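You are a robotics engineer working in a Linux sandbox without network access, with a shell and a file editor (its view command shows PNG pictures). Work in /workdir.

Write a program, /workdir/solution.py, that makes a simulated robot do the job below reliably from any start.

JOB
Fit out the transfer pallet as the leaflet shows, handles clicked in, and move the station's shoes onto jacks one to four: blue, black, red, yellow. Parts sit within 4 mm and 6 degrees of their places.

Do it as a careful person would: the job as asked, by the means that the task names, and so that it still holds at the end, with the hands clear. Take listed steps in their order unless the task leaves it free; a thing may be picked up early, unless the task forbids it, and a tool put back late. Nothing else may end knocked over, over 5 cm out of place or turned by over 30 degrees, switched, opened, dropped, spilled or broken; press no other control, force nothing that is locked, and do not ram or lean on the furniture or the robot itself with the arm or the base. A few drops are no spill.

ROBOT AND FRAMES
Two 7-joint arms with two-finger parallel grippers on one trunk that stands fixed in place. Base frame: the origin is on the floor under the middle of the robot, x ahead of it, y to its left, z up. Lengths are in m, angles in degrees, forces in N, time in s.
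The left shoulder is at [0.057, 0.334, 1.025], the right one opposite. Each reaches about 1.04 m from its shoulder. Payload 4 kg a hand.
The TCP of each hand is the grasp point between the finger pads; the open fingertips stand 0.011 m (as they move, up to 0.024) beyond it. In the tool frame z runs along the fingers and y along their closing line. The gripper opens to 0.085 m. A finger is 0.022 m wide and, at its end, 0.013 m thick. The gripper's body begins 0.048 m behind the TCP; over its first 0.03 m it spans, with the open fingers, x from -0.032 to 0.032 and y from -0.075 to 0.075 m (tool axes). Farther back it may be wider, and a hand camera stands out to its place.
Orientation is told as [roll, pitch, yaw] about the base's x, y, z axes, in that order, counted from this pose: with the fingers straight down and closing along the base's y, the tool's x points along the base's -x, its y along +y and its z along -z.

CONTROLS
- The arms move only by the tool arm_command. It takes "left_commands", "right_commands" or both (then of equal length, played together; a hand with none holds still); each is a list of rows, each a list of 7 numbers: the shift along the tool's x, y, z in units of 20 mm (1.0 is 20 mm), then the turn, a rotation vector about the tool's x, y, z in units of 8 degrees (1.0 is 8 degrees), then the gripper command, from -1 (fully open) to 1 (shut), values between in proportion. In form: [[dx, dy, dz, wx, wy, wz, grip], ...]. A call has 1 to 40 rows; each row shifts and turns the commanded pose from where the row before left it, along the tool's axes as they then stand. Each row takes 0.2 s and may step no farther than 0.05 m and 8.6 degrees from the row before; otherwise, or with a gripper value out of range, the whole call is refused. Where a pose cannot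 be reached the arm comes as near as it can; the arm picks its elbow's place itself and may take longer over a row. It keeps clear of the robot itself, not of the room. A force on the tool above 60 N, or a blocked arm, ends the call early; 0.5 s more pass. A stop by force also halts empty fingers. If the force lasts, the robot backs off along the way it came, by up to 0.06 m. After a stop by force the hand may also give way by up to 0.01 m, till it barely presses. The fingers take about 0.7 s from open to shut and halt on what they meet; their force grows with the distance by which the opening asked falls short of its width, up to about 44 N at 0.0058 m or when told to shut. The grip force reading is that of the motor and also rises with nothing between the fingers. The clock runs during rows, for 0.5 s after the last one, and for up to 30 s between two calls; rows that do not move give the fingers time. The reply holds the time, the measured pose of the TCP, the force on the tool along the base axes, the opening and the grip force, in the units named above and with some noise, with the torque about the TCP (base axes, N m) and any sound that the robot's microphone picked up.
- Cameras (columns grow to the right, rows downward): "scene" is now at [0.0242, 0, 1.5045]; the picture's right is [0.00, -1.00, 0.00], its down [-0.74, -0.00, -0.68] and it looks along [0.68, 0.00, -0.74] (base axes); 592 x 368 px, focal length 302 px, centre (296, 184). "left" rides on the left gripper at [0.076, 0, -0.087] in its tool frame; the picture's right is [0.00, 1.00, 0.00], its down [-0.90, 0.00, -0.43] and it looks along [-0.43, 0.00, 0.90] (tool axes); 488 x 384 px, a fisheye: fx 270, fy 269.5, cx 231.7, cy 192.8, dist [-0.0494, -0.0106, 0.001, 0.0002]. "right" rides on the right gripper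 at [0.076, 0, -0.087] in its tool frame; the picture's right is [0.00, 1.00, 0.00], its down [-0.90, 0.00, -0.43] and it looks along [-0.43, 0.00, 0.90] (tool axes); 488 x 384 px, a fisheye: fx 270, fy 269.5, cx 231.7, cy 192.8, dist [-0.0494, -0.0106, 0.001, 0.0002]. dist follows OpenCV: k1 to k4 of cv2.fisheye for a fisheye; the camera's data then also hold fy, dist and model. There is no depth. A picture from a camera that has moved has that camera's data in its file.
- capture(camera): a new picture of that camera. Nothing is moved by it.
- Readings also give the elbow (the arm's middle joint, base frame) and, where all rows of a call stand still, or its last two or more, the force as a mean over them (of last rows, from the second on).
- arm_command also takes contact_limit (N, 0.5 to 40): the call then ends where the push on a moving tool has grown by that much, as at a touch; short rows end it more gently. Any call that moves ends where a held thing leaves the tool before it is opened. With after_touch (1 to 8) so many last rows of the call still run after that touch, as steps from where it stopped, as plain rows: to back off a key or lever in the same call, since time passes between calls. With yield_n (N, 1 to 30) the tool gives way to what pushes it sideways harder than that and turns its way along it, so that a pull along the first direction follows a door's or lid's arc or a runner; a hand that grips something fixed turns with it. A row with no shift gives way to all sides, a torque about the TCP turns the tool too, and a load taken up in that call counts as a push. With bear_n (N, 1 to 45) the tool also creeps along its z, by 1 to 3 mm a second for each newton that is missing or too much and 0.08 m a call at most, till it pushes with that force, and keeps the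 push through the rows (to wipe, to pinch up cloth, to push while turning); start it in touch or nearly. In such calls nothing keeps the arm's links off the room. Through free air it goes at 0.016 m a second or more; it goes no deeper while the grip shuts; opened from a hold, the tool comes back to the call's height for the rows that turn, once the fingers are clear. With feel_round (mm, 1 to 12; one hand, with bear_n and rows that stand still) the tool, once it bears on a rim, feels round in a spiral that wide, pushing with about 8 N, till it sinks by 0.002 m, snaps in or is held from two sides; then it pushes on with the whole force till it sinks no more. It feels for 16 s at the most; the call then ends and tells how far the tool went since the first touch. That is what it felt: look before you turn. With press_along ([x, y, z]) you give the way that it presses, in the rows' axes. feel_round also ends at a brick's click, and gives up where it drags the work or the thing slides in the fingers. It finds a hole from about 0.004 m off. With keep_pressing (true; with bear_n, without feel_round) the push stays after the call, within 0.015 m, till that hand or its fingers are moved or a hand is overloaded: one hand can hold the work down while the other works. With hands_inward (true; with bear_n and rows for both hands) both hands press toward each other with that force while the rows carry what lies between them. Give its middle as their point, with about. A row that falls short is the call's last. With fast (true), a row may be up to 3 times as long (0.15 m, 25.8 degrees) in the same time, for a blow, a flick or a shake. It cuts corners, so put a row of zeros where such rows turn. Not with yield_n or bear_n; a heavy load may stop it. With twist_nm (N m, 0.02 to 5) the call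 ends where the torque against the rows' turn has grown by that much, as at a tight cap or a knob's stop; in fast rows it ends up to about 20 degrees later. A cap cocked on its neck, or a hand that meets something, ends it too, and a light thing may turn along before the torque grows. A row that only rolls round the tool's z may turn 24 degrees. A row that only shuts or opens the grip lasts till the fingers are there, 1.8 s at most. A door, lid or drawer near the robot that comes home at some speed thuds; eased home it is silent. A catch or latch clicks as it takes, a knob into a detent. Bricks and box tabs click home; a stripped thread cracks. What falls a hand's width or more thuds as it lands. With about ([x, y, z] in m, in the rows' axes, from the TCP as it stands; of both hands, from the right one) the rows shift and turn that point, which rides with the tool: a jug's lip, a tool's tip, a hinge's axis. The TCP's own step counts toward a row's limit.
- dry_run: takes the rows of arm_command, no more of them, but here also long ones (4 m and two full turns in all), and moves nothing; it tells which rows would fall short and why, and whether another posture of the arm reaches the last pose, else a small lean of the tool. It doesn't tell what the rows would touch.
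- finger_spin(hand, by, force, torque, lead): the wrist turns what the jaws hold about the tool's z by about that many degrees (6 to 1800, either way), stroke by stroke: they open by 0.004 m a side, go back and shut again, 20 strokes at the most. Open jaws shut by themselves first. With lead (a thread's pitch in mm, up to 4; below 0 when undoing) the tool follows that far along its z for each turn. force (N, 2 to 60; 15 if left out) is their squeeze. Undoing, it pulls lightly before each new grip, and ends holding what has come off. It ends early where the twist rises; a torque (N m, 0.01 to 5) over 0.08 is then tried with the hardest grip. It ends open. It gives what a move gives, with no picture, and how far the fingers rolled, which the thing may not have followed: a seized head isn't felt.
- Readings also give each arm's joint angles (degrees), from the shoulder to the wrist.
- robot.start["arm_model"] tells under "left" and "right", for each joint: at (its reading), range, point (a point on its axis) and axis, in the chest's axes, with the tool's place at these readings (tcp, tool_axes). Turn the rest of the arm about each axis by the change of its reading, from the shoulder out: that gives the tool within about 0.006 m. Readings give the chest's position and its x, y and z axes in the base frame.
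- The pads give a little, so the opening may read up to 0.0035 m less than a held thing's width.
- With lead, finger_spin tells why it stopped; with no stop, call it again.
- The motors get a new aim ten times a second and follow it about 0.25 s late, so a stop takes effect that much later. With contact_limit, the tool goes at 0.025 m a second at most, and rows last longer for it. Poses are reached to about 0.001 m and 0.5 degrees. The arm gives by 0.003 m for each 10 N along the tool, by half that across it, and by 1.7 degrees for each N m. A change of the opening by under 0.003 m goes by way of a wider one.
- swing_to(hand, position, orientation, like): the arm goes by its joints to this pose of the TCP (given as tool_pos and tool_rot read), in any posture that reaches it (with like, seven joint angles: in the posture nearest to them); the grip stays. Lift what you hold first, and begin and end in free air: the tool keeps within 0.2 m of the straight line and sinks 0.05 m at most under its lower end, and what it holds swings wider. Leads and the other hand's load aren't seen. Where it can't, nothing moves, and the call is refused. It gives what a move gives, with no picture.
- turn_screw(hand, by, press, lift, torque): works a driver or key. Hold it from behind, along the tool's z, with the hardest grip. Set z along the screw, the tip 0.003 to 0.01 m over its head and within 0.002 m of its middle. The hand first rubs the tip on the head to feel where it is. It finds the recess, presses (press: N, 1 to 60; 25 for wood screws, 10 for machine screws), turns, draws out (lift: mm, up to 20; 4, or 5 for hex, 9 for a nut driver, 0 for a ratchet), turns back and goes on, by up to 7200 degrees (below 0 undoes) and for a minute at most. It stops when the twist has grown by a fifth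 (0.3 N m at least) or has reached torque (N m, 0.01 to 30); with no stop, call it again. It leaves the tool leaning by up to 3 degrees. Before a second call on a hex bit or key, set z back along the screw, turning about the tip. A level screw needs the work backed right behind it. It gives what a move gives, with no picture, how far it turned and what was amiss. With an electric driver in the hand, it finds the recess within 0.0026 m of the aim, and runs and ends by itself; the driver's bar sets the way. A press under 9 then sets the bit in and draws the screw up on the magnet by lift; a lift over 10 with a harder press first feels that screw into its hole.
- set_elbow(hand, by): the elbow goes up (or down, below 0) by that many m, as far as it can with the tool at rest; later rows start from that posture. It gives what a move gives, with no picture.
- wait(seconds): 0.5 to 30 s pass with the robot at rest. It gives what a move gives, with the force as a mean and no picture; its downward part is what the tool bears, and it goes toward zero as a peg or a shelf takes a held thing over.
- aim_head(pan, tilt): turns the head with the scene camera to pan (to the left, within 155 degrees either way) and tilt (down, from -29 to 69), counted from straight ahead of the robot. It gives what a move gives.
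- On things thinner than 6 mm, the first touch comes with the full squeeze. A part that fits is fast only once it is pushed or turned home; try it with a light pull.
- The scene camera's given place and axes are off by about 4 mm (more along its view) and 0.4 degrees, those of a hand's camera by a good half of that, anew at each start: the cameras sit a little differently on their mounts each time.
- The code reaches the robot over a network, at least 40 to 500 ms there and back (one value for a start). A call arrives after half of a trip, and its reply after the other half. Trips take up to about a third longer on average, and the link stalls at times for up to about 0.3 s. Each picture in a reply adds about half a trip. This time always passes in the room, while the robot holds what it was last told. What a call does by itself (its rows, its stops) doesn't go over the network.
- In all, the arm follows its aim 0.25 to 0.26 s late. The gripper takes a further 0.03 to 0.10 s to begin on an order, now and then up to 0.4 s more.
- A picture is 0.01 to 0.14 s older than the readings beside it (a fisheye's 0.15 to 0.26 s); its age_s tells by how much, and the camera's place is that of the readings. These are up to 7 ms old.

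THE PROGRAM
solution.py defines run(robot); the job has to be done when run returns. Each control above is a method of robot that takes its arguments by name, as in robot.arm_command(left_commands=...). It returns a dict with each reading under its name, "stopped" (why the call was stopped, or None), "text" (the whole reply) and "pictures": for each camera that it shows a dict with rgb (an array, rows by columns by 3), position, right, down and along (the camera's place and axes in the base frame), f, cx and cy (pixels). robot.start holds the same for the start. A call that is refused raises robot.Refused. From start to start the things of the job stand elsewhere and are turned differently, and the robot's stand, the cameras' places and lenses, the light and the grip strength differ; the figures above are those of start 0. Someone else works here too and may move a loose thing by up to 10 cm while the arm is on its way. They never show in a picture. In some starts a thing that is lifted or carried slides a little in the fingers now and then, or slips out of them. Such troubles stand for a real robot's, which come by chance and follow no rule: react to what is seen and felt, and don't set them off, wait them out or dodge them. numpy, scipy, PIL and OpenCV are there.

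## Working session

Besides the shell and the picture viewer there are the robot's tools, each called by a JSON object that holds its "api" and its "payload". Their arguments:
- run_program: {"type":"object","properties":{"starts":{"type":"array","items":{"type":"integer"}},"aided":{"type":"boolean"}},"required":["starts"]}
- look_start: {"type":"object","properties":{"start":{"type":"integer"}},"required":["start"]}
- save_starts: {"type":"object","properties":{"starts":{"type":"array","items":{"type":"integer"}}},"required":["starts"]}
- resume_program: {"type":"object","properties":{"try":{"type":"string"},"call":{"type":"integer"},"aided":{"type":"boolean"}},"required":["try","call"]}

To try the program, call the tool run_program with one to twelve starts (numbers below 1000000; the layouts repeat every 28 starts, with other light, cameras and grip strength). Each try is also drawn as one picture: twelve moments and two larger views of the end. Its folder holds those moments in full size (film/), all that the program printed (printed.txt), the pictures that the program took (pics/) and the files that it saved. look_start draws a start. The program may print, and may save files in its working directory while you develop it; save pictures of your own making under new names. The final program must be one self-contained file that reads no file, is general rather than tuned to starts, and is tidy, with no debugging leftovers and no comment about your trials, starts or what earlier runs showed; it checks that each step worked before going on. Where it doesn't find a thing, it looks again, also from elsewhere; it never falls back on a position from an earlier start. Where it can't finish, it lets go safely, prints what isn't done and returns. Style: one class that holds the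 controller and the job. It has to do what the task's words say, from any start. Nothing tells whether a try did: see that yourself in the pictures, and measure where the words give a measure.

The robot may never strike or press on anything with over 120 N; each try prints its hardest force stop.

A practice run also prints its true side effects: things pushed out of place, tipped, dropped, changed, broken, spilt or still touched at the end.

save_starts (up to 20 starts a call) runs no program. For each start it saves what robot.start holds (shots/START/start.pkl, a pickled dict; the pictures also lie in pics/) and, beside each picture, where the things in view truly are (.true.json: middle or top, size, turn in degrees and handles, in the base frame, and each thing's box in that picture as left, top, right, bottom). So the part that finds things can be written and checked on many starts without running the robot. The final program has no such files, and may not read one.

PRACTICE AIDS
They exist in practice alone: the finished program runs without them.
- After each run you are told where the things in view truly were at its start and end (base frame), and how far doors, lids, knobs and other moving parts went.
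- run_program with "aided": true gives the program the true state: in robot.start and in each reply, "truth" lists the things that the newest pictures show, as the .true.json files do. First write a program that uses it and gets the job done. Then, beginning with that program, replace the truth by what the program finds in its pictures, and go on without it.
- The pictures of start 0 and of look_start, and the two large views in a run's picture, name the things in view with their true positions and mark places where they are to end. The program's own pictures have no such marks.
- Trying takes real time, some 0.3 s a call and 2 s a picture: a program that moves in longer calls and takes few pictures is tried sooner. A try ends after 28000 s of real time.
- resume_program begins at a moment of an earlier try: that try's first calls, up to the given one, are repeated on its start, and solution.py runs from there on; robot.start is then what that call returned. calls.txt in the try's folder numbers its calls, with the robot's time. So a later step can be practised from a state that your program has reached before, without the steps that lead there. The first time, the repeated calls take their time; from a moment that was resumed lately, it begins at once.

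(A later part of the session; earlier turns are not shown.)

```bash
cd /workdir; cat src/40_arm.py src/45_grips.py
```

```text
# ---------------------------------------------------------------- the arms

HANDS = ('left', 'right')
OTHER = {'left': 'right', 'right': 'left'}
SIDE = {'left': 1, 'right': -1}
FINGERS_DOWN = np.diag([-1.0, 1.0, -1.0])       # the tool's axes when its orientation reads zero
UPPER_ARM, FOREARM, WRIST, REACH = 0.4208, 0.3143, 0.310, 0.718


def shoulder(hand):
    return np.array([0.059, 0.334 * SIDE[hand], 1.025])


def angle_about(axis, a, b):
    return np.degrees(np.arctan2((np.cross(a, b) * axis).sum(axis=-1), (a * b).sum(axis=-1)))


def posture(hand, tools):
    """With the elbow up: the wrist's distance from the shoulder, and its roll, bend and twist in degrees."""
    pointer = tools[..., :3, 2]
    out = tools[..., :3, 3] - WRIST * pointer - shoulder(hand)
    distance = np.linalg.norm(out, axis=-1, keepdims=True)
    side = unit(np.cross(UP, out))
    along = (distance ** 2 + UPPER_ARM ** 2 - FOREARM ** 2) / (2 * distance)
    elbow = along * unit(out) + np.sqrt(np.maximum(UPPER_ARM ** 2 - along ** 2, 0)) * np.cross(unit(out), side)
    forearm = unit(out - elbow)
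    hinge = unit(np.cross(forearm, pointer))
    return (distance[..., 0], angle_about(forearm, side, hinge), angle_about(hinge, forearm, pointer),
            angle_about(pointer, hinge, -tools[..., :3, 1]))


def strain(hand, tools):
    """How awkward tool poses are for an arm; infinite where it cannot take them."""
    distance, roll, bend, twist = posture(hand, tools)
    cost = (ramp(distance, 0.66, REACH) ** 2 + ramp(distance, 0.45, 0.3) + ramp(bend, 90, 110) + ramp(bend, 30, 10)
            + ramp(np.abs(roll), 60, 120) + (twist / 160) ** 2)
    able = (distance < REACH) & (distance > 0.3) & (bend < 110) & (bend > 10) & (np.abs(roll) < 120) & (np.abs(twist) < 160)
    return np.where(able, cost, np.inf)


def within_reach(hand, tool):
    """The pose, drawn level toward the shoulder if it lies too far out."""
    out = tool[:3, 3] - WRIST * tool[:3, 2] - shoulder(hand)
    excess = np.linalg.norm(out[:2]) - np.sqrt(max((REACH + 0.004) ** 2 - out[2] ** 2, 0))
    return shifted(tool, -max(excess, 0) * unit(out * (1, 1, 0)))


def sweep(start, goal, extra=0.0, stride=0.035):
    """Poses a row apart along a straight line; the tool's z takes its shortest arc, extra adds whole turns about it."""
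    axis = unit(np.cross(start[:3, 2], goal[:3, 2]))
    swing = axis * np.arccos(np.clip(start[:3, 2] @ goal[:3, 2], -1, 1))
    twist = angle_about(goal[:3, 2], spin(swing) @ start[:3, 0], goal[:3, 0]) + extra
    count = 1 + int(max(apart(start, goal)[0] / stride, np.hypot(np.degrees(np.linalg.norm(swing)), twist) / min(7.5, 800 * stride)))
    shares = np.arange(1, count + 1) / count
    return pose(start[:3, 3] + shares[:, None] * (goal - start)[:3, 3],
                spin(shares[:, None] * swing) @ start[:3, :3] @ turn('z', shares * twist))


def through(*stops, stride=0.035):
    """Poses a row apart from the first stop, which is left out, through all others."""
    return np.concatenate([sweep(start, goal, stride=stride) for start, goal in zip(stops, stops[1:])])


def course(hand, start, goal, twist, stride):
    """The way between two tool poses that suits the arm best, given the wrist's twist now: straight, or by an easy pose."""
    def trouble(path):
        distance, roll, bend, twists = posture(hand, path)
        twists = np.unwrap(np.r_[twist, twists], period=360)[1:]
        return len(path) + 10 * (ramp(distance, 0.34, 0.28) + ramp(bend, 105, 120) + ramp(bend, 15, 0) + ramp(np.abs(roll), 115, 150)
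                                 + 10 * ramp(np.abs(twists), 163, 200)).sum()

    paths = [sweep(start, goal, extra, stride) for extra in (0, -360, 360)]
    middle = (start[:3, 3] + goal[:3, 3]) / 2
    for tilt, share in product((15, 40), (0.2, 0.5, 0.8)):
        easy = pose(middle, pointing(tilt, bearing(hand, middle), share * twist + (1 - share) * posture(hand, goal)[3]))
        paths.append(through(start, easy, goal, stride=stride))
    return min(paths, key=trouble)


def bearing(hand, point):
    return np.degrees(np.arctan2(point[1] - shoulder(hand)[1], point[0] - shoulder(hand)[0]))


def home(hand):
    """Out to the side, clear of the other arm and of the head's view."""
    return pose((0.5, 0.62 * SIDE[hand], 1.02), pointing(20, 30 * SIDE[hand]))


def looking_at(point, rotation, distance):
    """The tool pose that has the point a little above the middle of its camera's picture, clear of the fingers."""
    return pose(point, rotation) @ inverse(pose(carry(CAMERA, (0, -0.08 * distance, distance))))


def vantages(hand, point, distance, floor, seed):
    """Tool poses above a floor that look at a point from all sorts of sides, the easiest first."""
    chance = np.random.default_rng(seed)
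    rotations = pointing(chance.uniform(5, 70, 600), bearing(hand, point) + chance.uniform(-80, 80, 600), chance.uniform(-100, 100, 600))
    tools = looking_at(point, rotations, distance)
    lowest = carry(tools, hand_shape(85).skin)[..., 2].min(axis=1)
    tools = shifted(tools, (tools @ CAMERA)[:, :3, 2] * (np.maximum(floor - lowest, 0) / (tools @ CAMERA)[:, 2, 2])[:, None])
    effort = strain(hand, tools) + 8 * np.linalg.norm(tools[:, :3, 3] - point, axis=1)
    return tools[np.argsort(effort)[:np.isfinite(effort).sum()]]


def unlike(hand, tools, count):
    """So many tool poses that differ as much as may be, in the order of the wrist's twist."""
    chosen = tools[thinned(np.c_[2 * (tools @ CAMERA)[:, :3, 2], tools[:, :3, 1]], count)] if len(tools) else tools
    return chosen[np.argsort(posture(hand, chosen)[3])]

# ---------------------------------------------------------------- grips

# Where a part may be pinched: a point (mm), the axis along which the fingers close, and a cost for that place.
SITES = {
    'handle': [((0, 0, 53.5), 'y', 0), ((-22, 0, 53.5), 'y', 1), ((22, 0, 53.5), 'y', 1),
               ((-18, 0, 53.5), 'z', 0.3), ((18, 0, 53.5), 'z', 0.3), ((-40, 0, 20), 'x', 1.5), ((40, 0, 20), 'x', 1.5)],
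    'post': [((0, 0, 47), 'y', 0), ((0, 0, 44.5), 'x', 0.6), ((0, 0, 18), 'y', 0.3), ((0, 0, 18), 'x', 0.4)],
    'rest': [((0, 0, 84), 'x', 0), ((0, 0, 92), 'y', 0.2), ((0, 0, 62), 'x', 0.2), ((0, 0, 62), 'y', 0.2),
             ((0, 0, 25), 'x', 0.4), ((0, 0, 25), 'y', 0.4)],
    'shoe': [*(((x, 0, 65), closing, 0.6 * (closing == 'aslant')) for x in (-6, -18, -30) for closing in ('waist', 'aslant')),
             ((-92, 0, 73), 'y', 0), ((-14, 0, 14), 'y', 1.0), ((-96, 2, 68), 'z', 0)]}
CLOSING = {'x': turn('z', 90), 'y': np.eye(3), 'z': turn('x', 90), 'waist': turn('z', 3.5), 'aslant': turn('ZX', 3.5, 7)}
SHOE_SAG = ((-120, -95, -75, -58, -46, -34, -26, -18, -8, 10),      # the x (mm) at which the pads touch a shoe, and the cost of
            (6.0, 4.0, 3.5, 6.0, 1.0, 0.0, 0.0, 0.5, 2.5, 6.0))     # the sagging or squeezing out that comes of it
DEPTHS = ((18, 0), (10, 0.1), (3, 0.5), (-3, 1.0))      # fingertips beyond the site (mm), and the cost of so shallow a grip
SLACKS = ((0.026, 0), (0.016, 0.2), (0.010, 0.6), (0.006, 0.7))     # opening beyond the part's width, and the cost of so little
APPROACH = 0.07
FIELD_CORNER, FIELD_CELL, FIELD_SIZE = np.array([-0.076, 0.0, -0.40], np.float32), 0.002, (104, 56, 230)


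@lru_cache(maxsize=None)
def hand_field(opening):
    """Distances (mm) from the space that the hand sweeps on its way in, over a grid on one side of the tool frame.
    They count less toward the wrist, whose place is less exact than that of the fingers."""
    grid = FIELD_CORNER + np.moveaxis(np.indices(FIELD_SIZE, np.float32), 0, -1) * np.float32(FIELD_CELL)
    field = np.full(FIELD_SIZE, 25, np.float32)
    for frame, half in zip(*hand_blocks(opening)):
        extent = np.abs(frame[:3, :3]) @ half + 0.033
        low, high = (((frame[:3, 3] + side * extent - FIELD_CORNER) / FIELD_CELL).astype(int).clip(0) for side in (-1, 1))
        near = tuple(map(slice, low, high + 1))
        outside = np.maximum(np.abs(carry(inverse(frame), grid[near])) - half, 0)
        field[near] = np.minimum(field[near], np.linalg.norm(outside, axis=-1) / MM - 8 * ramp(grid[near][..., 2], -0.07, -0.2))
    cells = 2 * round(APPROACH / FIELD_CELL / 2)
    field = minimum_filter1d(field, cells + 1, axis=2, mode='nearest', origin=-cells // 2)
    field[:, :, 0] = 25
    return field.clip(0).round().astype(np.uint8)


def whole(opening):
    """An opening in mm, rounded to one of a few steps."""
    return np.minimum(4 * np.round(np.asarray(opening) / MM / 4), WIDEST / MM).astype(int)


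def room(tools, openings, points):
    """For each tool pose and opening, the least distance (m) between the points and the hand on its way in."""
    gaps = np.zeros(len(tools))
    for k, (frame, opening) in enumerate(zip(inverse(tools).astype(np.float32), whole(openings))):
        local = carry(frame, points)
        local[:, 1] = np.abs(local[:, 1])
        cells = ((local - FIELD_CORNER) / np.float32(FIELD_CELL) + 0.5).astype(np.int32)
        gaps[k] = hand_field(opening).take(np.ravel_multi_index(cells.T, FIELD_SIZE, mode='clip')).min(initial=25) * MM
    return gaps


def pinched(shape, tips):
    """Width and middle of what lies between the pads when the fingertips are at a pose, and how much of it (square mm)
    lies flat on a pad; none counts if the two contacts are so far aslant that it would twist out."""
    points, facing = carry(inverse(tips), shape.skin), shape.skin_normals @ tips[:3, 1]
    between = (np.abs(points[:, 0]) < 0.011) & (points[:, 2] < 0) & (points[:, 2] > -0.036) & (np.abs(points[:, 1]) < 0.042)
    if between.sum() < 6:
        return 0.0, np.zeros(3), 0
    low, high = points[between, 1].min(), points[between, 1].max()
    one, other = between & (points[:, 1] < low + 0.002), between & (points[:, 1] > high - 0.002)
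    opposed = np.linalg.norm(points[one, None, ::2] - points[other, ::2], axis=2).min() < 0.003 + 0.25 * (high - low)
    middle = (points[one].mean(axis=0) + points[other].mean(axis=0)) / 2 * (1, 0, 1) + (0, (high + low) / 2, 0)
    return high - low, middle, opposed * min((facing[one] < -0.88).sum(), (facing[other] > 0.88).sum()) * shape.grain ** 2


def rough_sites(kind, shape):
    """Places all over a part, for when it lies so that none of the usual ones is free."""
    points = [shape.skin[np.linalg.norm(shape.skin - seed, axis=1) < 0.025].mean(axis=0) for seed in shape.skin[thinned(shape.skin, 14)]]
    closings = [*(CLOSING[axis] for axis in 'xyz'), *(turn('x', roll) for roll in (30, 60, 120, 150) if kind == 'shoe')]
    return [(point, closing, np.linalg.norm(point - shape.skin.mean(axis=0)) / 0.025) for point, closing in product(points, closings)]


@lru_cache(maxsize=None)
def grips_of(kind, rough=False):
    """All ways to hold a part: the tool's pose in the part's frame, the width held, and a cost."""
    shape = shape_of('leather' if kind == 'shoe' else kind)
    sites = [(np.multiply(point, MM), CLOSING[axis], cost) for point, axis, cost in SITES[kind]]
    sites += rough_sites(kind, shape) if rough else []
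    angles, skews = (range(0, 360, 24), (0, -12, 12)) if rough else (range(0, 360, 10 if kind == 'shoe' else 15), (0,))
    frames, widths, costs = [], [], []
    for (point, closing, cost), angle, skew, (depth, shallow) in product(sites, angles, skews, DEPTHS[rough:]):
        tips = pose(point, closing @ turn('YX', angle, skew)) @ pose((0, 0, depth * MM))
        if point[0] < -0.06 and abs(tips[0, 2]) > 0.72:       # taken end on, a shoe's tapering toe squeezes out
            continue
        width, middle, touching = pinched(shape, tips)
        tool = tips @ pose((0, middle[1], -fingertip(width)))
        if kind == 'shoe':
            cost += np.interp(carry(tips, middle)[0] / MM, *SHOE_SAG) + 1.5 * ramp(abs(tips[0, 2]), 0.5, 0.15)
        if touching > 20 and width < 0.072 and room(tool[None], [width + 0.012], shape.skin)[0] >= 0.003:
            frames += [tool, tool @ pose(rotation=turn('z', 180))]
            widths += [width] * 2
            costs += [cost + shallow + abs(skew) / 5 + 0.8 * ramp(touching, 160, 20)] * 2
    return SimpleNamespace(frames=np.array(frames), widths=np.array(widths), costs=np.array(costs), margin=0.002 if rough else 0.004)


def rate(grips, frame, obstacles, bench, wanted=True, release=False):
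    """What it costs each hand to grip a part that rests at a pose, or to release it there, and the best opening for each grip."""
    tools, margin = frame @ grips.frames, min(grips.margin, 0.002) if release else grips.margin
    costs = np.array([strain(hand, tools) for hand in HANDS]) + 0.25 * (np.degrees(np.arccos(-tools[:, 2, 2].clip(-1, 1))) / 45) ** 2
    usable = np.flatnonzero((np.isfinite(costs) & wanted).any(axis=0))
    lowest = np.array([carry(tools[k], hand_shape(whole(grips.widths[k]).item()).skin)[:, 2].min() for k in usable]) - bench
    usable, lowest = usable[lowest > grips.margin - 0.003], lowest[lowest > grips.margin - 0.003]
    obstacles = obstacles[np.linalg.norm(obstacles - frame[:3, 3], axis=1) < 0.32]
    crowding, openings = np.full(len(tools), np.inf), np.zeros(len(tools))
    for slack, price in SLACKS[:3 + release]:
        todo = crowding[usable] > price + 0.1
        opening = whole(grips.widths[usable[todo]] + slack) * MM
        gaps = room(tools[usable[todo]], opening, obstacles)
        cost = np.where(gaps >= margin, price + 3 * ramp(gaps, 0.014, 0.002) ** 2 + 0.5 * ramp(lowest[todo], 0.005, 0), np.inf)
        better = cost < crowding[usable[todo]]
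        crowding[usable[todo][better]], openings[usable[todo][better]] = cost[better], opening[better]
    return costs + crowding, openings


def alike(frames, frame, distance=0.012, degrees=20):
    return ((np.linalg.norm(frames[..., :3, 3] - frame[:3, 3], axis=-1) < distance)
            & ((frames[..., :3, :3] * frame[:3, :3]).sum(axis=(-1, -2)) > 1 + 2 * np.cos(np.radians(degrees))))


def varied(grips, costs, count=70):
    """Indices of the cheapest grips, leaving out those much like a cheaper one."""
    left, chosen = np.argsort(costs)[:np.isfinite(costs).sum()], []
    while len(left) and len(chosen) < count:
        chosen.append(left[0])
        left = left[~alike(grips.frames[left], grips.frames[left[0]])]
    return np.array(chosen, int)


def reaching_over(hand, tools):
    """How awkward tool poses are for an arm that has to keep to its own side of the other."""
    own_side = -SIDE[hand] * tools[..., 1, 2]
    return np.where(own_side > 0.15, strain(hand, tools) + 2 * ramp(own_side, 0.6, 0.15) + 4 * ramp(tools[..., 2, 2], -0.3, 0.5), np.inf)


def meeting(giver, shape, point, given, given_costs, taken, taken_costs):
    """The cheapest way to pass a part from hand to hand at a point: its cost, both grips' indices and the part's pose."""
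    spots = pose(point, ATTITUDES) @ pose(-shape.middle)

    def gaps(moving, some, standing, one):
        skin = carry(standing.frames[one], hand_shape(whole(standing.widths[one]).item()).skin)
        return room(moving.frames[some], moving.widths[some] + SLACKS[0][0], skin)

    gives, takes = varied(given, given_costs), varied(taken, taken_costs)
    best = (np.inf, 0, 0, None)
    if len(gives) and len(takes):
        gap = np.minimum([gaps(taken, takes, given, g) for g in gives], np.transpose([gaps(given, gives, taken, t) for t in takes]))
        pairs = np.where(gap > 0.005 + given.margin, 3 * ramp(gap, 0.025, 0.008), np.inf) + given_costs[gives, None] + taken_costs[takes]
        tools = spots @ taken.frames[takes, None]
        taking = (reaching_over(OTHER[giver], tools) + reaching_over(OTHER[giver], shifted(backed(tools, APPROACH), UP * 0.02))) / 2
        for g, costs, giving in zip(gives, pairs, reaching_over(giver, spots @ given.frames[gives, None])):
            totals = costs[:, None] + 0.5 * (giving + taking)
            t, spot = np.unravel_index(totals.argmin(), totals.shape)
            best = min(best, (totals[t, spot], g, takes[t], spots[spot]), key=lambda option: option[0])
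    return best
```

```bash
cd /workdir; cat src/20_models.py; cat dev/trace.py; cat dev/ov.sh dev/sh.sh
```

```text
# ---------------------------------------------------------------- the things

BENCH_HEIGHT = 0.74                     # m; nominal, until it has been measured
BAYS = (132, 44, -44, -132)             # y of jacks one to four on the pallet and on the station
POST_X, REST_X, HANDLE_Y, LEG_X = 58, -58, 197, 40
PALLET_HEIGHT, RACK_HEIGHT, STATION_HEIGHT = 24, 18, 6
SOCKET_DEPTH, STATION_SINK, PLATE_TOP = 14, 10.5, 49
SHOE_ORDER = ('blue', 'black', 'red', 'yellow')

# A lasted shoe, sole up, from toe to heel, with its origin at the thimble's mouth. For each section: x, then
# (y, z) of the insole's edge, the feather edge, the widest place, the flank, the collar and the top's edge on
# one side, and y of the same six on the other side.
SHOE_SECTIONS = np.array([
@@SHOE@@])


def shoe_solids(colour):
    rings = []
    for x, *rest in SHOE_SECTIONS:
        outer, heights, inner = rest[:12:2], rest[1:12:2], rest[12:]
        ring = list(zip(inner[::-1], heights[::-1])) + list(zip(outer, heights))
        rings.append([(x, y, z) for y, z in ring])
    crown = ['mint' if x > -47 else colour for x in SHOE_SECTIONS[:-1, 0]]
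    sole = ['white' if -140 < x < 20 else 'grey' for x in SHOE_SECTIONS[:-1, 0]]
    paint = [[top, colour, colour, colour, 'grey', middle, 'grey', colour, colour, colour, top, top]
             for top, middle in zip(crown, sole)]
    thimble = [(corners[::-1], black) for corners, black in mark(circle(7.5), -0.1, 'black')]
    return [loft(rings, paint), thimble]


def post_solids(x=0.0, y=0.0, z=0.0):
    """A jack post; the origin of each small part is the middle of its foot."""
    solids = [prism(rectangle(27.5, 17.5, x, y), z, z + 41, 'navy'), prism(rectangle(67.4, 35.2, x, y), z + 41, z + 48.6, 'mirror', 'steel'),
              loft([level(circle(across, x, y), z + up) for across, up in ((6.5, 48.6), (6.5, 65.3), (3.2, 67.3))], 'mirror')]
    for side in (-1, 1):
        solids.append(loft([level(rectangle(41, 7.6, x, y + side * 13.7), z + 48.65),
                            level(rectangle(41, 3.8, x, y + side * 15.6), z + 55)], 'mirror', 'steel'))
    return solids


def rest_solids():
    return [prism(rectangle(11.3, 17.5), 0, 89, 'green'), pillow(12, 30, 89, 97, 2.3, 'slate')]


def handle_solids():
    return [pillow(96, 14, 46, 61, 3.5, 'orange')] + [prism(circle(10, x), 0, 46, 'slate') for x in (-LEG_X, LEG_X)]


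def pallet_solids():
    """Its origin is the middle of its top."""
    holes = [rectangle(29, 20, POST_X, y) for y in BAYS] + [rectangle(13, 19, REST_X, y) for y in BAYS]
    holes += [circle(11, x, y) for x in (-LEG_X, LEG_X) for y in (-HANDLE_Y, HANDLE_Y)]
    slab = prism(rectangle(183.6, 430), -PALLET_HEIGHT, 0, 'paper', 'steel')
    return [slab, mark(rectangle(10.4, 340, -82.5), 0.05, 'yellow'), *(mark(hole, 0.05, 'slate') for hole in holes)]


def station_solids():
    """Its origin is on its plate, between the jacks and the toe rests."""
    solids = [prism(rectangle(178, 343, 7.5), -STATION_HEIGHT, 0, 'slate')]
    for y in BAYS:
        solids += post_solids(POST_X, y, -STATION_SINK)
        solids += [prism(rectangle(11.3, 17.5, REST_X, y), 0, 89 - STATION_SINK, 'mirror'),
                   prism(rectangle(11, 29, REST_X, y), 89 - STATION_SINK, 96.5 - STATION_SINK, 'slate')]
    return solids


def rack_solids():
    """Its origin is the middle of its top."""
    return [prism(rectangle(50, 783), -RACK_HEIGHT, 0, 'slate')]


def leaflet_solids():
    """A tent card; its origin is the middle of its front foot."""
    return [loft([[(-6, y, 0), (148, y, 262), (250, y, 0)] for y in (-211, 211)], 'paper')]


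@lru_cache(maxsize=None)
def shape_of(name):
    """The mesh of a part, of a fixture, or of a shoe by its paint."""
    if name in PAINTS:
        return mesh(*shoe_solids(name), grain=4.0)
    solids, grain = {'handle': (handle_solids, 3), 'post': (post_solids, 3), 'rest': (rest_solids, 3), 'pallet': (pallet_solids, 6),
                     'station': (station_solids, 5), 'rack': (rack_solids, 7), 'leaflet': (leaflet_solids, 11)}[name]
    return mesh(*solids(), grain=grain)


# ---------------------------------------------------------------- the hands

CAMERA = pose((0.076, 0.0, -0.087), turn('YZ', -25.5, 90))
WIDEST = 0.085


def fingertip(width):
    """How far the fingertips stand beyond the TCP at an opening."""
    return (np.sqrt(57.1 ** 2 - (width / MM / 2 - 5) ** 2) - 32) * MM


@lru_cache(maxsize=None)
def hand_blocks(opening):
    """The hand at an opening (whole mm) as boxes in the tool frame: their frames and half sizes, pads first."""
    half, tip = opening / 2, fingertip(opening * MM) / MM
    joint = np.array([half + 7.8, tip - 44.7])
    knuckle, root, drive = joint + (17.9, -6.3), np.array([12.7, -76.7]), np.array([30.6, -83.2])
    swing = np.arctan2(37.6, 43.0) - np.arctan2(*(joint - root))
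    elbow = drive + turn('z', np.degrees(swing))[:2, :2] @ (31.5, -3.8)
    bars = [((half + 3.5, tip - 34), (half + 3.5, tip - 3.5), 3.5, 11), ((half + 8.5, tip - 8), (half + 15, tip - 38), 4.5, 7.5),
            (joint, knuckle, 6, 8), (root, joint, 6.5, 19.5), (elbow, elbow + (6, 47), 7, 14), (drive, elbow, 7, 9)]
    blocks = []
    for (start, end, thick, wide), side in product(bars, (1, -1)):
        start, end = np.multiply(start, (side, 1)), np.multiply(end, (side, 1))
        lean = -np.degrees(np.arctan2(*(end - start)))
        blocks.append((pose(np.r_[0, (start + end) / 2] * MM, turn('x', lean)),
                       (wide, thick, np.linalg.norm(end - start) / 2 + thick)))
    blocks += [(pose((0, 0, -0.075)), (30, 36, 16)), (pose((0, 0, -0.118)), (39, 41, 27)),
               (pose((0, 0, -0.240)), (47, 47, 95)), (pose((0.056, 0, -0.152)), (19, 48, 17)),
               (CAMERA @ pose((0, 0, -0.017)), (20, 20, 16)), (pose((0.052, 0, -0.116)), (22, 14, 12))]
    return np.array([frame for frame, _ in blocks]), np.array([size for _, size in blocks]) * MM


def boxes(frames, halves, paint):
    """The triangles of some boxes, and points spread over their faces."""
    cube = np.array([corners for corners, _ in prism(rectangle(2, 2), -1, 1, paint)])
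    corners, skin = [], []
    for frame, half in zip(frames, halves):
        lattice = np.array(list(product(*(np.linspace(-1, 1, 2 + int(size / 0.009)) for size in half))))
        corners += [carry(frame, cube * half)]
        skin += [carry(frame, lattice[np.abs(lattice).max(axis=1) == 1] * half)]
    corners = np.concatenate(corners)
    return SimpleNamespace(corners=corners, paints=np.full(len(corners), PAINTS.index(paint)), skin=np.concatenate(skin))


@lru_cache(maxsize=None)
def hand_shape(opening):
    return boxes(*hand_blocks(opening), 'black')


def limb(start, end):
    """A link of an arm as a shape and its pose."""
    along = unit(end - start)
    across = unit(np.cross(along, (1, 2, 3)))
    return (boxes([pose()], [(0.055, 0.055, np.linalg.norm(end - start) / 2 + 0.05)], 'paper'),
            pose((start + end) / 2, np.c_[across, np.cross(along, across), along]))

import pickle, time, base64, zlib, traceback
np.set_printoptions(precision=1, suppress=True, linewidth=220)
LOG = open('log.txt', 'w')
RESUME = None
STOP_AFTER = None
STATES = None
START = None
SETBACKS, MOST_SETBACKS_DEV = [], 12


def log(*a):
    LOG.write(' '.join(str(v) for v in a) + '\n'); LOG.flush()


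def ypr(f):
    return Rotation.from_matrix(f[:3, :3]).as_euler('ZYX', degrees=True)


def vec(v, d=1):
    return '[' + ' '.join('%g' % (round(float(x), d) + 0) for x in v) + ']'


def show(f):
    return vec(f[:3, 3] * 1000, 0) + vec(ypr(f), 0)


def delta(a, b, axes=None):
    R = np.eye(3) if axes is None else axes[:3, :3]
    return vec((b - a)[:3, 3] @ R * 1000) + vec(np.degrees(spin_of(b[:3, :3] @ a[:3, :3].T)) @ R)


class Proxy:
    def __init__(s, robot):
        s.r, s.start, s.Refused, s.n, s.t, s.pic, s.truth = robot, robot.start, robot.Refused, 0, 0, None, None

    def __getattr__(s, name):
        def call(**k):
            s.n += 1
            rep = getattr(s.r, name)(**k)
            s.t = rep.get('t', s.t)
            if name == 'capture':
                s.pic, s.truth = rep['pictures'][k['camera']], rep.get('truth')
            extra = [l for l in rep['text'].split('\n') if l and not l.startswith(('t:', 'left_', 'right_', 'chest', 'head', 'left joints', 'right joints', 'stops so'))]
            extra = [l for l in extra if 'as much as was asked' not in l]
            if name != 'capture' and extra:
                log('      #%d' % s.n, name, '!', ' / '.join(extra)[:300])
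            return rep
        return call


def nameof(shape):
    return next(n for n in ('handle', 'post', 'rest', 'pallet', 'station', 'rack', 'leaflet', 'leather', *SHOE_ORDER) if shape_of(n).corners is shape.corners)


DEPTH = [0]


def logged(plain, label):
    def tracked(views, shape, start, errors, axes=None):
        DEPTH[0] += 1
        try:
            seen = plain(views, shape, start, errors, axes)
        finally:
            DEPTH[0] -= 1
        if not DEPTH[0]:
            mid = pose(shape.middle)
            log('    ' + label, nameof(shape), 'pic', '+'.join(str(v.number) for v in views), 'm%.2f l%.2f c%.1f' % (seen.match, seen.like, seen.covered),
                'pads' if axes is not None else 'base', delta(start @ mid, seen.frame @ mid, axes), truth_of(nameof(shape), seen.frame @ mid) if axes is None else '')
            for v in views:
                pickle.dump((v.number, nameof(shape), start, errors, axes, seen.frame, [(nameof(t.shape), t.frame) for t in JOB.things() if t.shape.corners is not shape.corners or t.frame is not start]), TRACKS); TRACKS.flush()
        return seen
    return tracked


track, follow = logged(track, 'track'), logged(follow, 'follow')


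def truth_of(name, mid):
    T = [t for t in JOB.robot.truth or [] if kind_of(name) in t['name']]
    if not T:
        return ''
    t = min(T, key=lambda t: np.linalg.norm(mid[:3, 3] - t['centre']))
    return 'T%s y%g t%s' % (vec((mid[:3, 3] - t['centre']) * 1000), t['yaw'], t['tilt'])


TRACKS, LOOKS = open('tracks.pkl', 'wb'), open('looks.pkl', 'wb')


def wrap(name, describe=None, result=None, indent=1):
    plain = getattr(Job, name)

    def method(self, *a, **k):
        if describe:
            log('  ' * indent + '#%d t%.0f' % (self.robot.n, self.robot.t), name, describe(self, *a, **k))
        T = time.time()
        try:
            r = plain(self, *a, **k)
        except RuntimeError as e:
            if indent == 0:
                log('  SETBACK', e)
                SETBACKS.append(e)
                if len(SETBACKS) > MOST_SETBACKS_DEV:
                    raise KeyboardInterrupt
            raise
        if result:
            log('  ' * indent + '#%d' % self.robot.n, name, '->', result(self, r, *a, **k), '(%.0fs)' % (time.time() - T) if time.time() - T > 3 else '')
        return r
    setattr(Job, name, method)


def tooldesc(hand, tool):
    z = tool[:3, 2]
    return 'tilt %.0f az %.0f str %.1f' % (np.degrees(np.arccos(np.clip(-z[2], -1, 1))), np.degrees(np.arctan2(z[1], z[0])), strain(hand, tool))


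def gdesc(g):
    return 'at %s z %s y %s w %.0f o %.0f' % (vec(carry(g.frame, (0, 0, fingertip(g.width))) * 1000, 0), vec(g.frame[:3, 2]), vec(g.frame[:3, 1]), g.width * 1000, g.opening * 1000)


def senddesc(s, r, hand, poses, **k):
    return '%s n%d %s %s F%s w%.1f %s' % (hand, len(poses), 'ok' if r else 'STOP', vec(s.measured(hand)[:3, 3] * 1000, 1), vec(s.force(hand)), s.width(hand) * 1000, k.get('contact_limit', ''))


def snapshot(s):
    state = {k: v for k, v in vars(s).items() if k not in ('robot', 'reply', 'parts', 'fixtures')}
    state['parts'] = [{k: (getattr(v, 'warp', None) if k == 'seeming' else v) for k, v in vars(p).items() if k != 'shape'} for p in s.parts]
    state['fixtures'] = {n: {k: v for k, v in vars(f).items() if k != 'shape'} for n, f in s.fixtures.items()}
    state['inland'] = s.inland.astype(np.float16)
    state['n'] = s.robot.n
    open('state%04d.z' % s.robot.n, 'wb').write(zlib.compress(pickle.dumps(state)))


step0, look0 = Job.step, Job.look


def step(s):
    snapshot(s)
    if STOP_AFTER and s.robot.n > STOP_AFTER:
        raise KeyboardInterrupt
    return step0(s)


def look(s, camera):
    v = look0(s, camera)
    v.number = s.robot.n
    pickle.dump((v.number, {k: x for k, x in s.robot.pic.items() if k != 'rgb'}, camera, v.frame, v.gain, dict(s.aim), {h: s.width(h) for h in HANDS},
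                 {h: s.reply[h + '_elbow'] for h in HANDS}, [(nameof(t.shape), t.frame) for t in s.things()], s.robot.truth, s.bench), LOOKS); LOOKS.flush()
    return v


Job.step, Job.look = step, look
VERBOSE = False
send0 = Job.send


DROP = 0
LUCK = np.random.default_rng()


def send(s, hand, poses, **k):
    if s.load(hand) and len(poses) > 9 and not k and np.ptp(poses[:, :2, 3], axis=0).max() > 0.08 and LUCK.random() < DROP * (2 if s.load(hand).kind == 'shoe' else 1):
        cut = LUCK.integers(2, len(poses) - 1)
        send0(s, hand, poses[:cut])
        log('  #%d INJECT' % s.robot.n, show(s.load(hand).frame))
        rows = [[0] * 6 + [max(-1, 1 - 2 * (s.width(hand) + 0.014) / WIDEST)]] * 3 + [[0] * 6 + [1]] * 2
        s.take(s.robot.arm_command(**{hand + '_commands': rows}))
        s.feel_load(hand)
        poses = poses[cut:]
    r = send0(s, hand, poses, **k)
    if VERBOSE or not r:
        log('      #%d' % s.robot.n, senddesc(s, r, hand, poses, **k))
    return r


Job.send = send
wrap('unwind', lambda s, hand: '%s %s' % (hand, s.reply[hand + '_joint angles']), lambda s, r, hand: s.reply[hand + '_joint angles'], 2)
wrap('sight_load', None, lambda s, r, p: 'hold vs grip ' + delta(inverse(p.grip) @ pose(p.shape.middle), p.hold @ pose(p.shape.middle)) + ' ' + truth_of(p.name, p.frame @ pose(p.shape.middle)) + ' UNSURE' * bool(p.unsure), 2)
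wrap('survey', lambda s: '', lambda s, r: '\n' + '\n'.join('     %s %s' % (nameof(t.shape), show(t.frame)) for t in s.things()), 0)
wrap('fetch', lambda s, p, plan: '%s %s cost %.1f ' % (p.name, show(p.frame), plan.cost) + ('%s %s %s' % (plan.hand, gdesc(plan.grip), tooldesc(plan.hand, p.frame @ plan.grip.frame)) if np.isfinite(plan.cost) else ''), None, 0)
wrap('deliver', lambda s, p: p.name, None, 0)
wrap('search', lambda s, p: p.name, lambda s, r, p: ' '.join(q.name for q in s.parts if q.frame is None) + '| ' + (show(p.frame) if p.frame is not None else ''), 0)
wrap('check', lambda s: '', None, 0)
wrap('hand_over', lambda s, p, plan: 'cost %.1f %s' % (plan.cost, gdesc(plan.taking)))
wrap('set_down', lambda s, p, plan: 'cost %.1f %s %s %s' % (plan.cost, plan.target.base, show(plan.target.frame), tooldesc(p.hand, plan.target.frame @ inverse(p.hold))))
wrap('insert', None, lambda s, r, p, seat, *a: '%s %s' % (r, delta(seat, p.frame)), 2)
wrap('lose', lambda s, p: '%s %s' % (p.name, show(p.frame) if p.frame is not None else ''), None, 2)
wrap('abandon', lambda s, p: p.name)
wrap('inspect', lambda s, p: p.name)
wrap('measure_load', None, lambda s, r, p: '%s hold vs grip %s %s bar %.2f' % (r, delta(inverse(p.grip) @ pose(p.shape.middle), p.hold @ pose(p.shape.middle)), truth_of(p.name, p.frame @ pose(p.shape.middle)), p.bar), 2)
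wrap('press', lambda s, p: p.name, lambda s, r, p: p.clicked, 0)
wrap('drag', lambda s, p, way: p.name + vec(way * 1000, 0))
wrap('attach', None, lambda s, r, hand, p, g: 'grip force %s width %.1f bar %.2f' % (s.reply[hand + '_grasp_force'], s.width(hand) * 1000, p.bar), 2)
refit0 = Job.refit


def refit(s, views, name, errors):
    before = s.fixtures[name].frame
    r = refit0(s, views, name, errors)
    log('    refit', name, r, delta(before, s.fixtures[name].frame))
    return r


Job.refit = refit


def verdict(j):
    if not j.robot.truth:
        return
    T = j.robot.capture(camera='scene')['truth']
    y0 = round(j.fixtures['pallet'].frame[1, 3] / 0.05 - 0.1) * 0.05 + 0.005
    out = []
    for name, place in PLACES:
        mid = np.array([0.76, y0, 0.764]) + carry(place, shape_of(name).middle)
        own = [t for t in T if kind_of(name) in t['name']]
        if own:
            t = min(own, key=lambda t: np.linalg.norm(mid - t['centre']))
            d, yaw = np.linalg.norm(mid - t['centre']) * 1000, t['yaw'] % 90
            out.append('%s %.0f/%.0f/%s%s' % (name[:3], d, min(yaw, 90 - yaw), t['tilt'], '!' * bool(d > 4 or min(yaw, 90 - yaw) > 5 or t['tilt'] > 5)))
    log('VERDICT', ' '.join(out))


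def run(robot):
    global JOB, RESUME, START
    if STATES:
        small = cv2.resize(robot.start['pictures']['scene']['rgb'], (12, 8), interpolation=cv2.INTER_AREA).astype(float)
        _, START, RESUME = min(STATES, key=lambda s: np.abs(small - s[0]).sum())
    proxy = Proxy(robot)
    if 'left_tool_pos' not in robot.start:
        proxy.start = proxy.wait(seconds=0.5)
    JOB = j = Job(proxy)
    if RESUME:
        state = pickle.loads(zlib.decompress(base64.b64decode(RESUME)))
        for p, q in zip(j.parts, state.pop('parts')):
            vars(p).update(q)
            p.seeming = SimpleNamespace(**{**vars(p.shape), 'warp': p.seeming}) if np.shape(p.seeming)[1:] == (3,) else p.shape
        j.fixtures = {n: SimpleNamespace(shape=shape_of(n), **f) for n, f in state.pop('fixtures').items()}
        j.robot.n += state.pop('n')
        vars(j).update(state)
        j.inland = j.inland.astype(np.float32)
        if STATES:
            j.robot.n, j.aim = 0, {h: j.measured(h) for h in HANDS}
    T = time.time()
    try:
        globals().get('experiment', Job.run)(j)
    except KeyboardInterrupt:
        pass
    except Exception:
        log(traceback.format_exc())
        raise
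    try:
        verdict(j)
    except Exception:
        log(traceback.format_exc())
    log('END calls %d t %.0f real %.0f cpu %.0f' % (j.robot.n, j.robot.t, time.time() - T, time.process_time()))
#!/bin/bash
# ov.sh run [from to] : overview
awk -v a=${2:-0} -v b=${3:-99999} '{ if (match($0,/#[0-9]+/)) n=substr($0,RSTART+1,RLENGTH-1)+0; if (n>=a && n<=b) print }' /workdir/runs/$1/log.txt | grep -E "fetch|INJECT|SETBACK|search ->|abandon|drag|lose |hand_over|set_down|press|VERDICT|END|Error" | sed 's/^ *//; s/ t[0-9]* / /; s/ z \[[^]]*\] y \[[^]]*\]//; s/\[0 0 0\]//; s/ str / s/; s/ cost / c/' | cut -c1-${4:-120}
#!/bin/bash
# sh.sh run from to : log lines between two call numbers
awk -v a=$2 -v b=$3 '{ if (match($0,/#[0-9]+/)) n=substr($0,RSTART+1,RLENGTH-1)+0; else if (match($0,/pic [0-9]+/)) n=substr($0,RSTART+4,RLENGTH-4)+0; if (n>=a && n<=b) print }' /workdir/runs/$1/log.txt | grep -v "refit" | sed 's/^ *//; s/hold vs grip //; s/arm_command ! //' | cut -c1-${4:-150}
```

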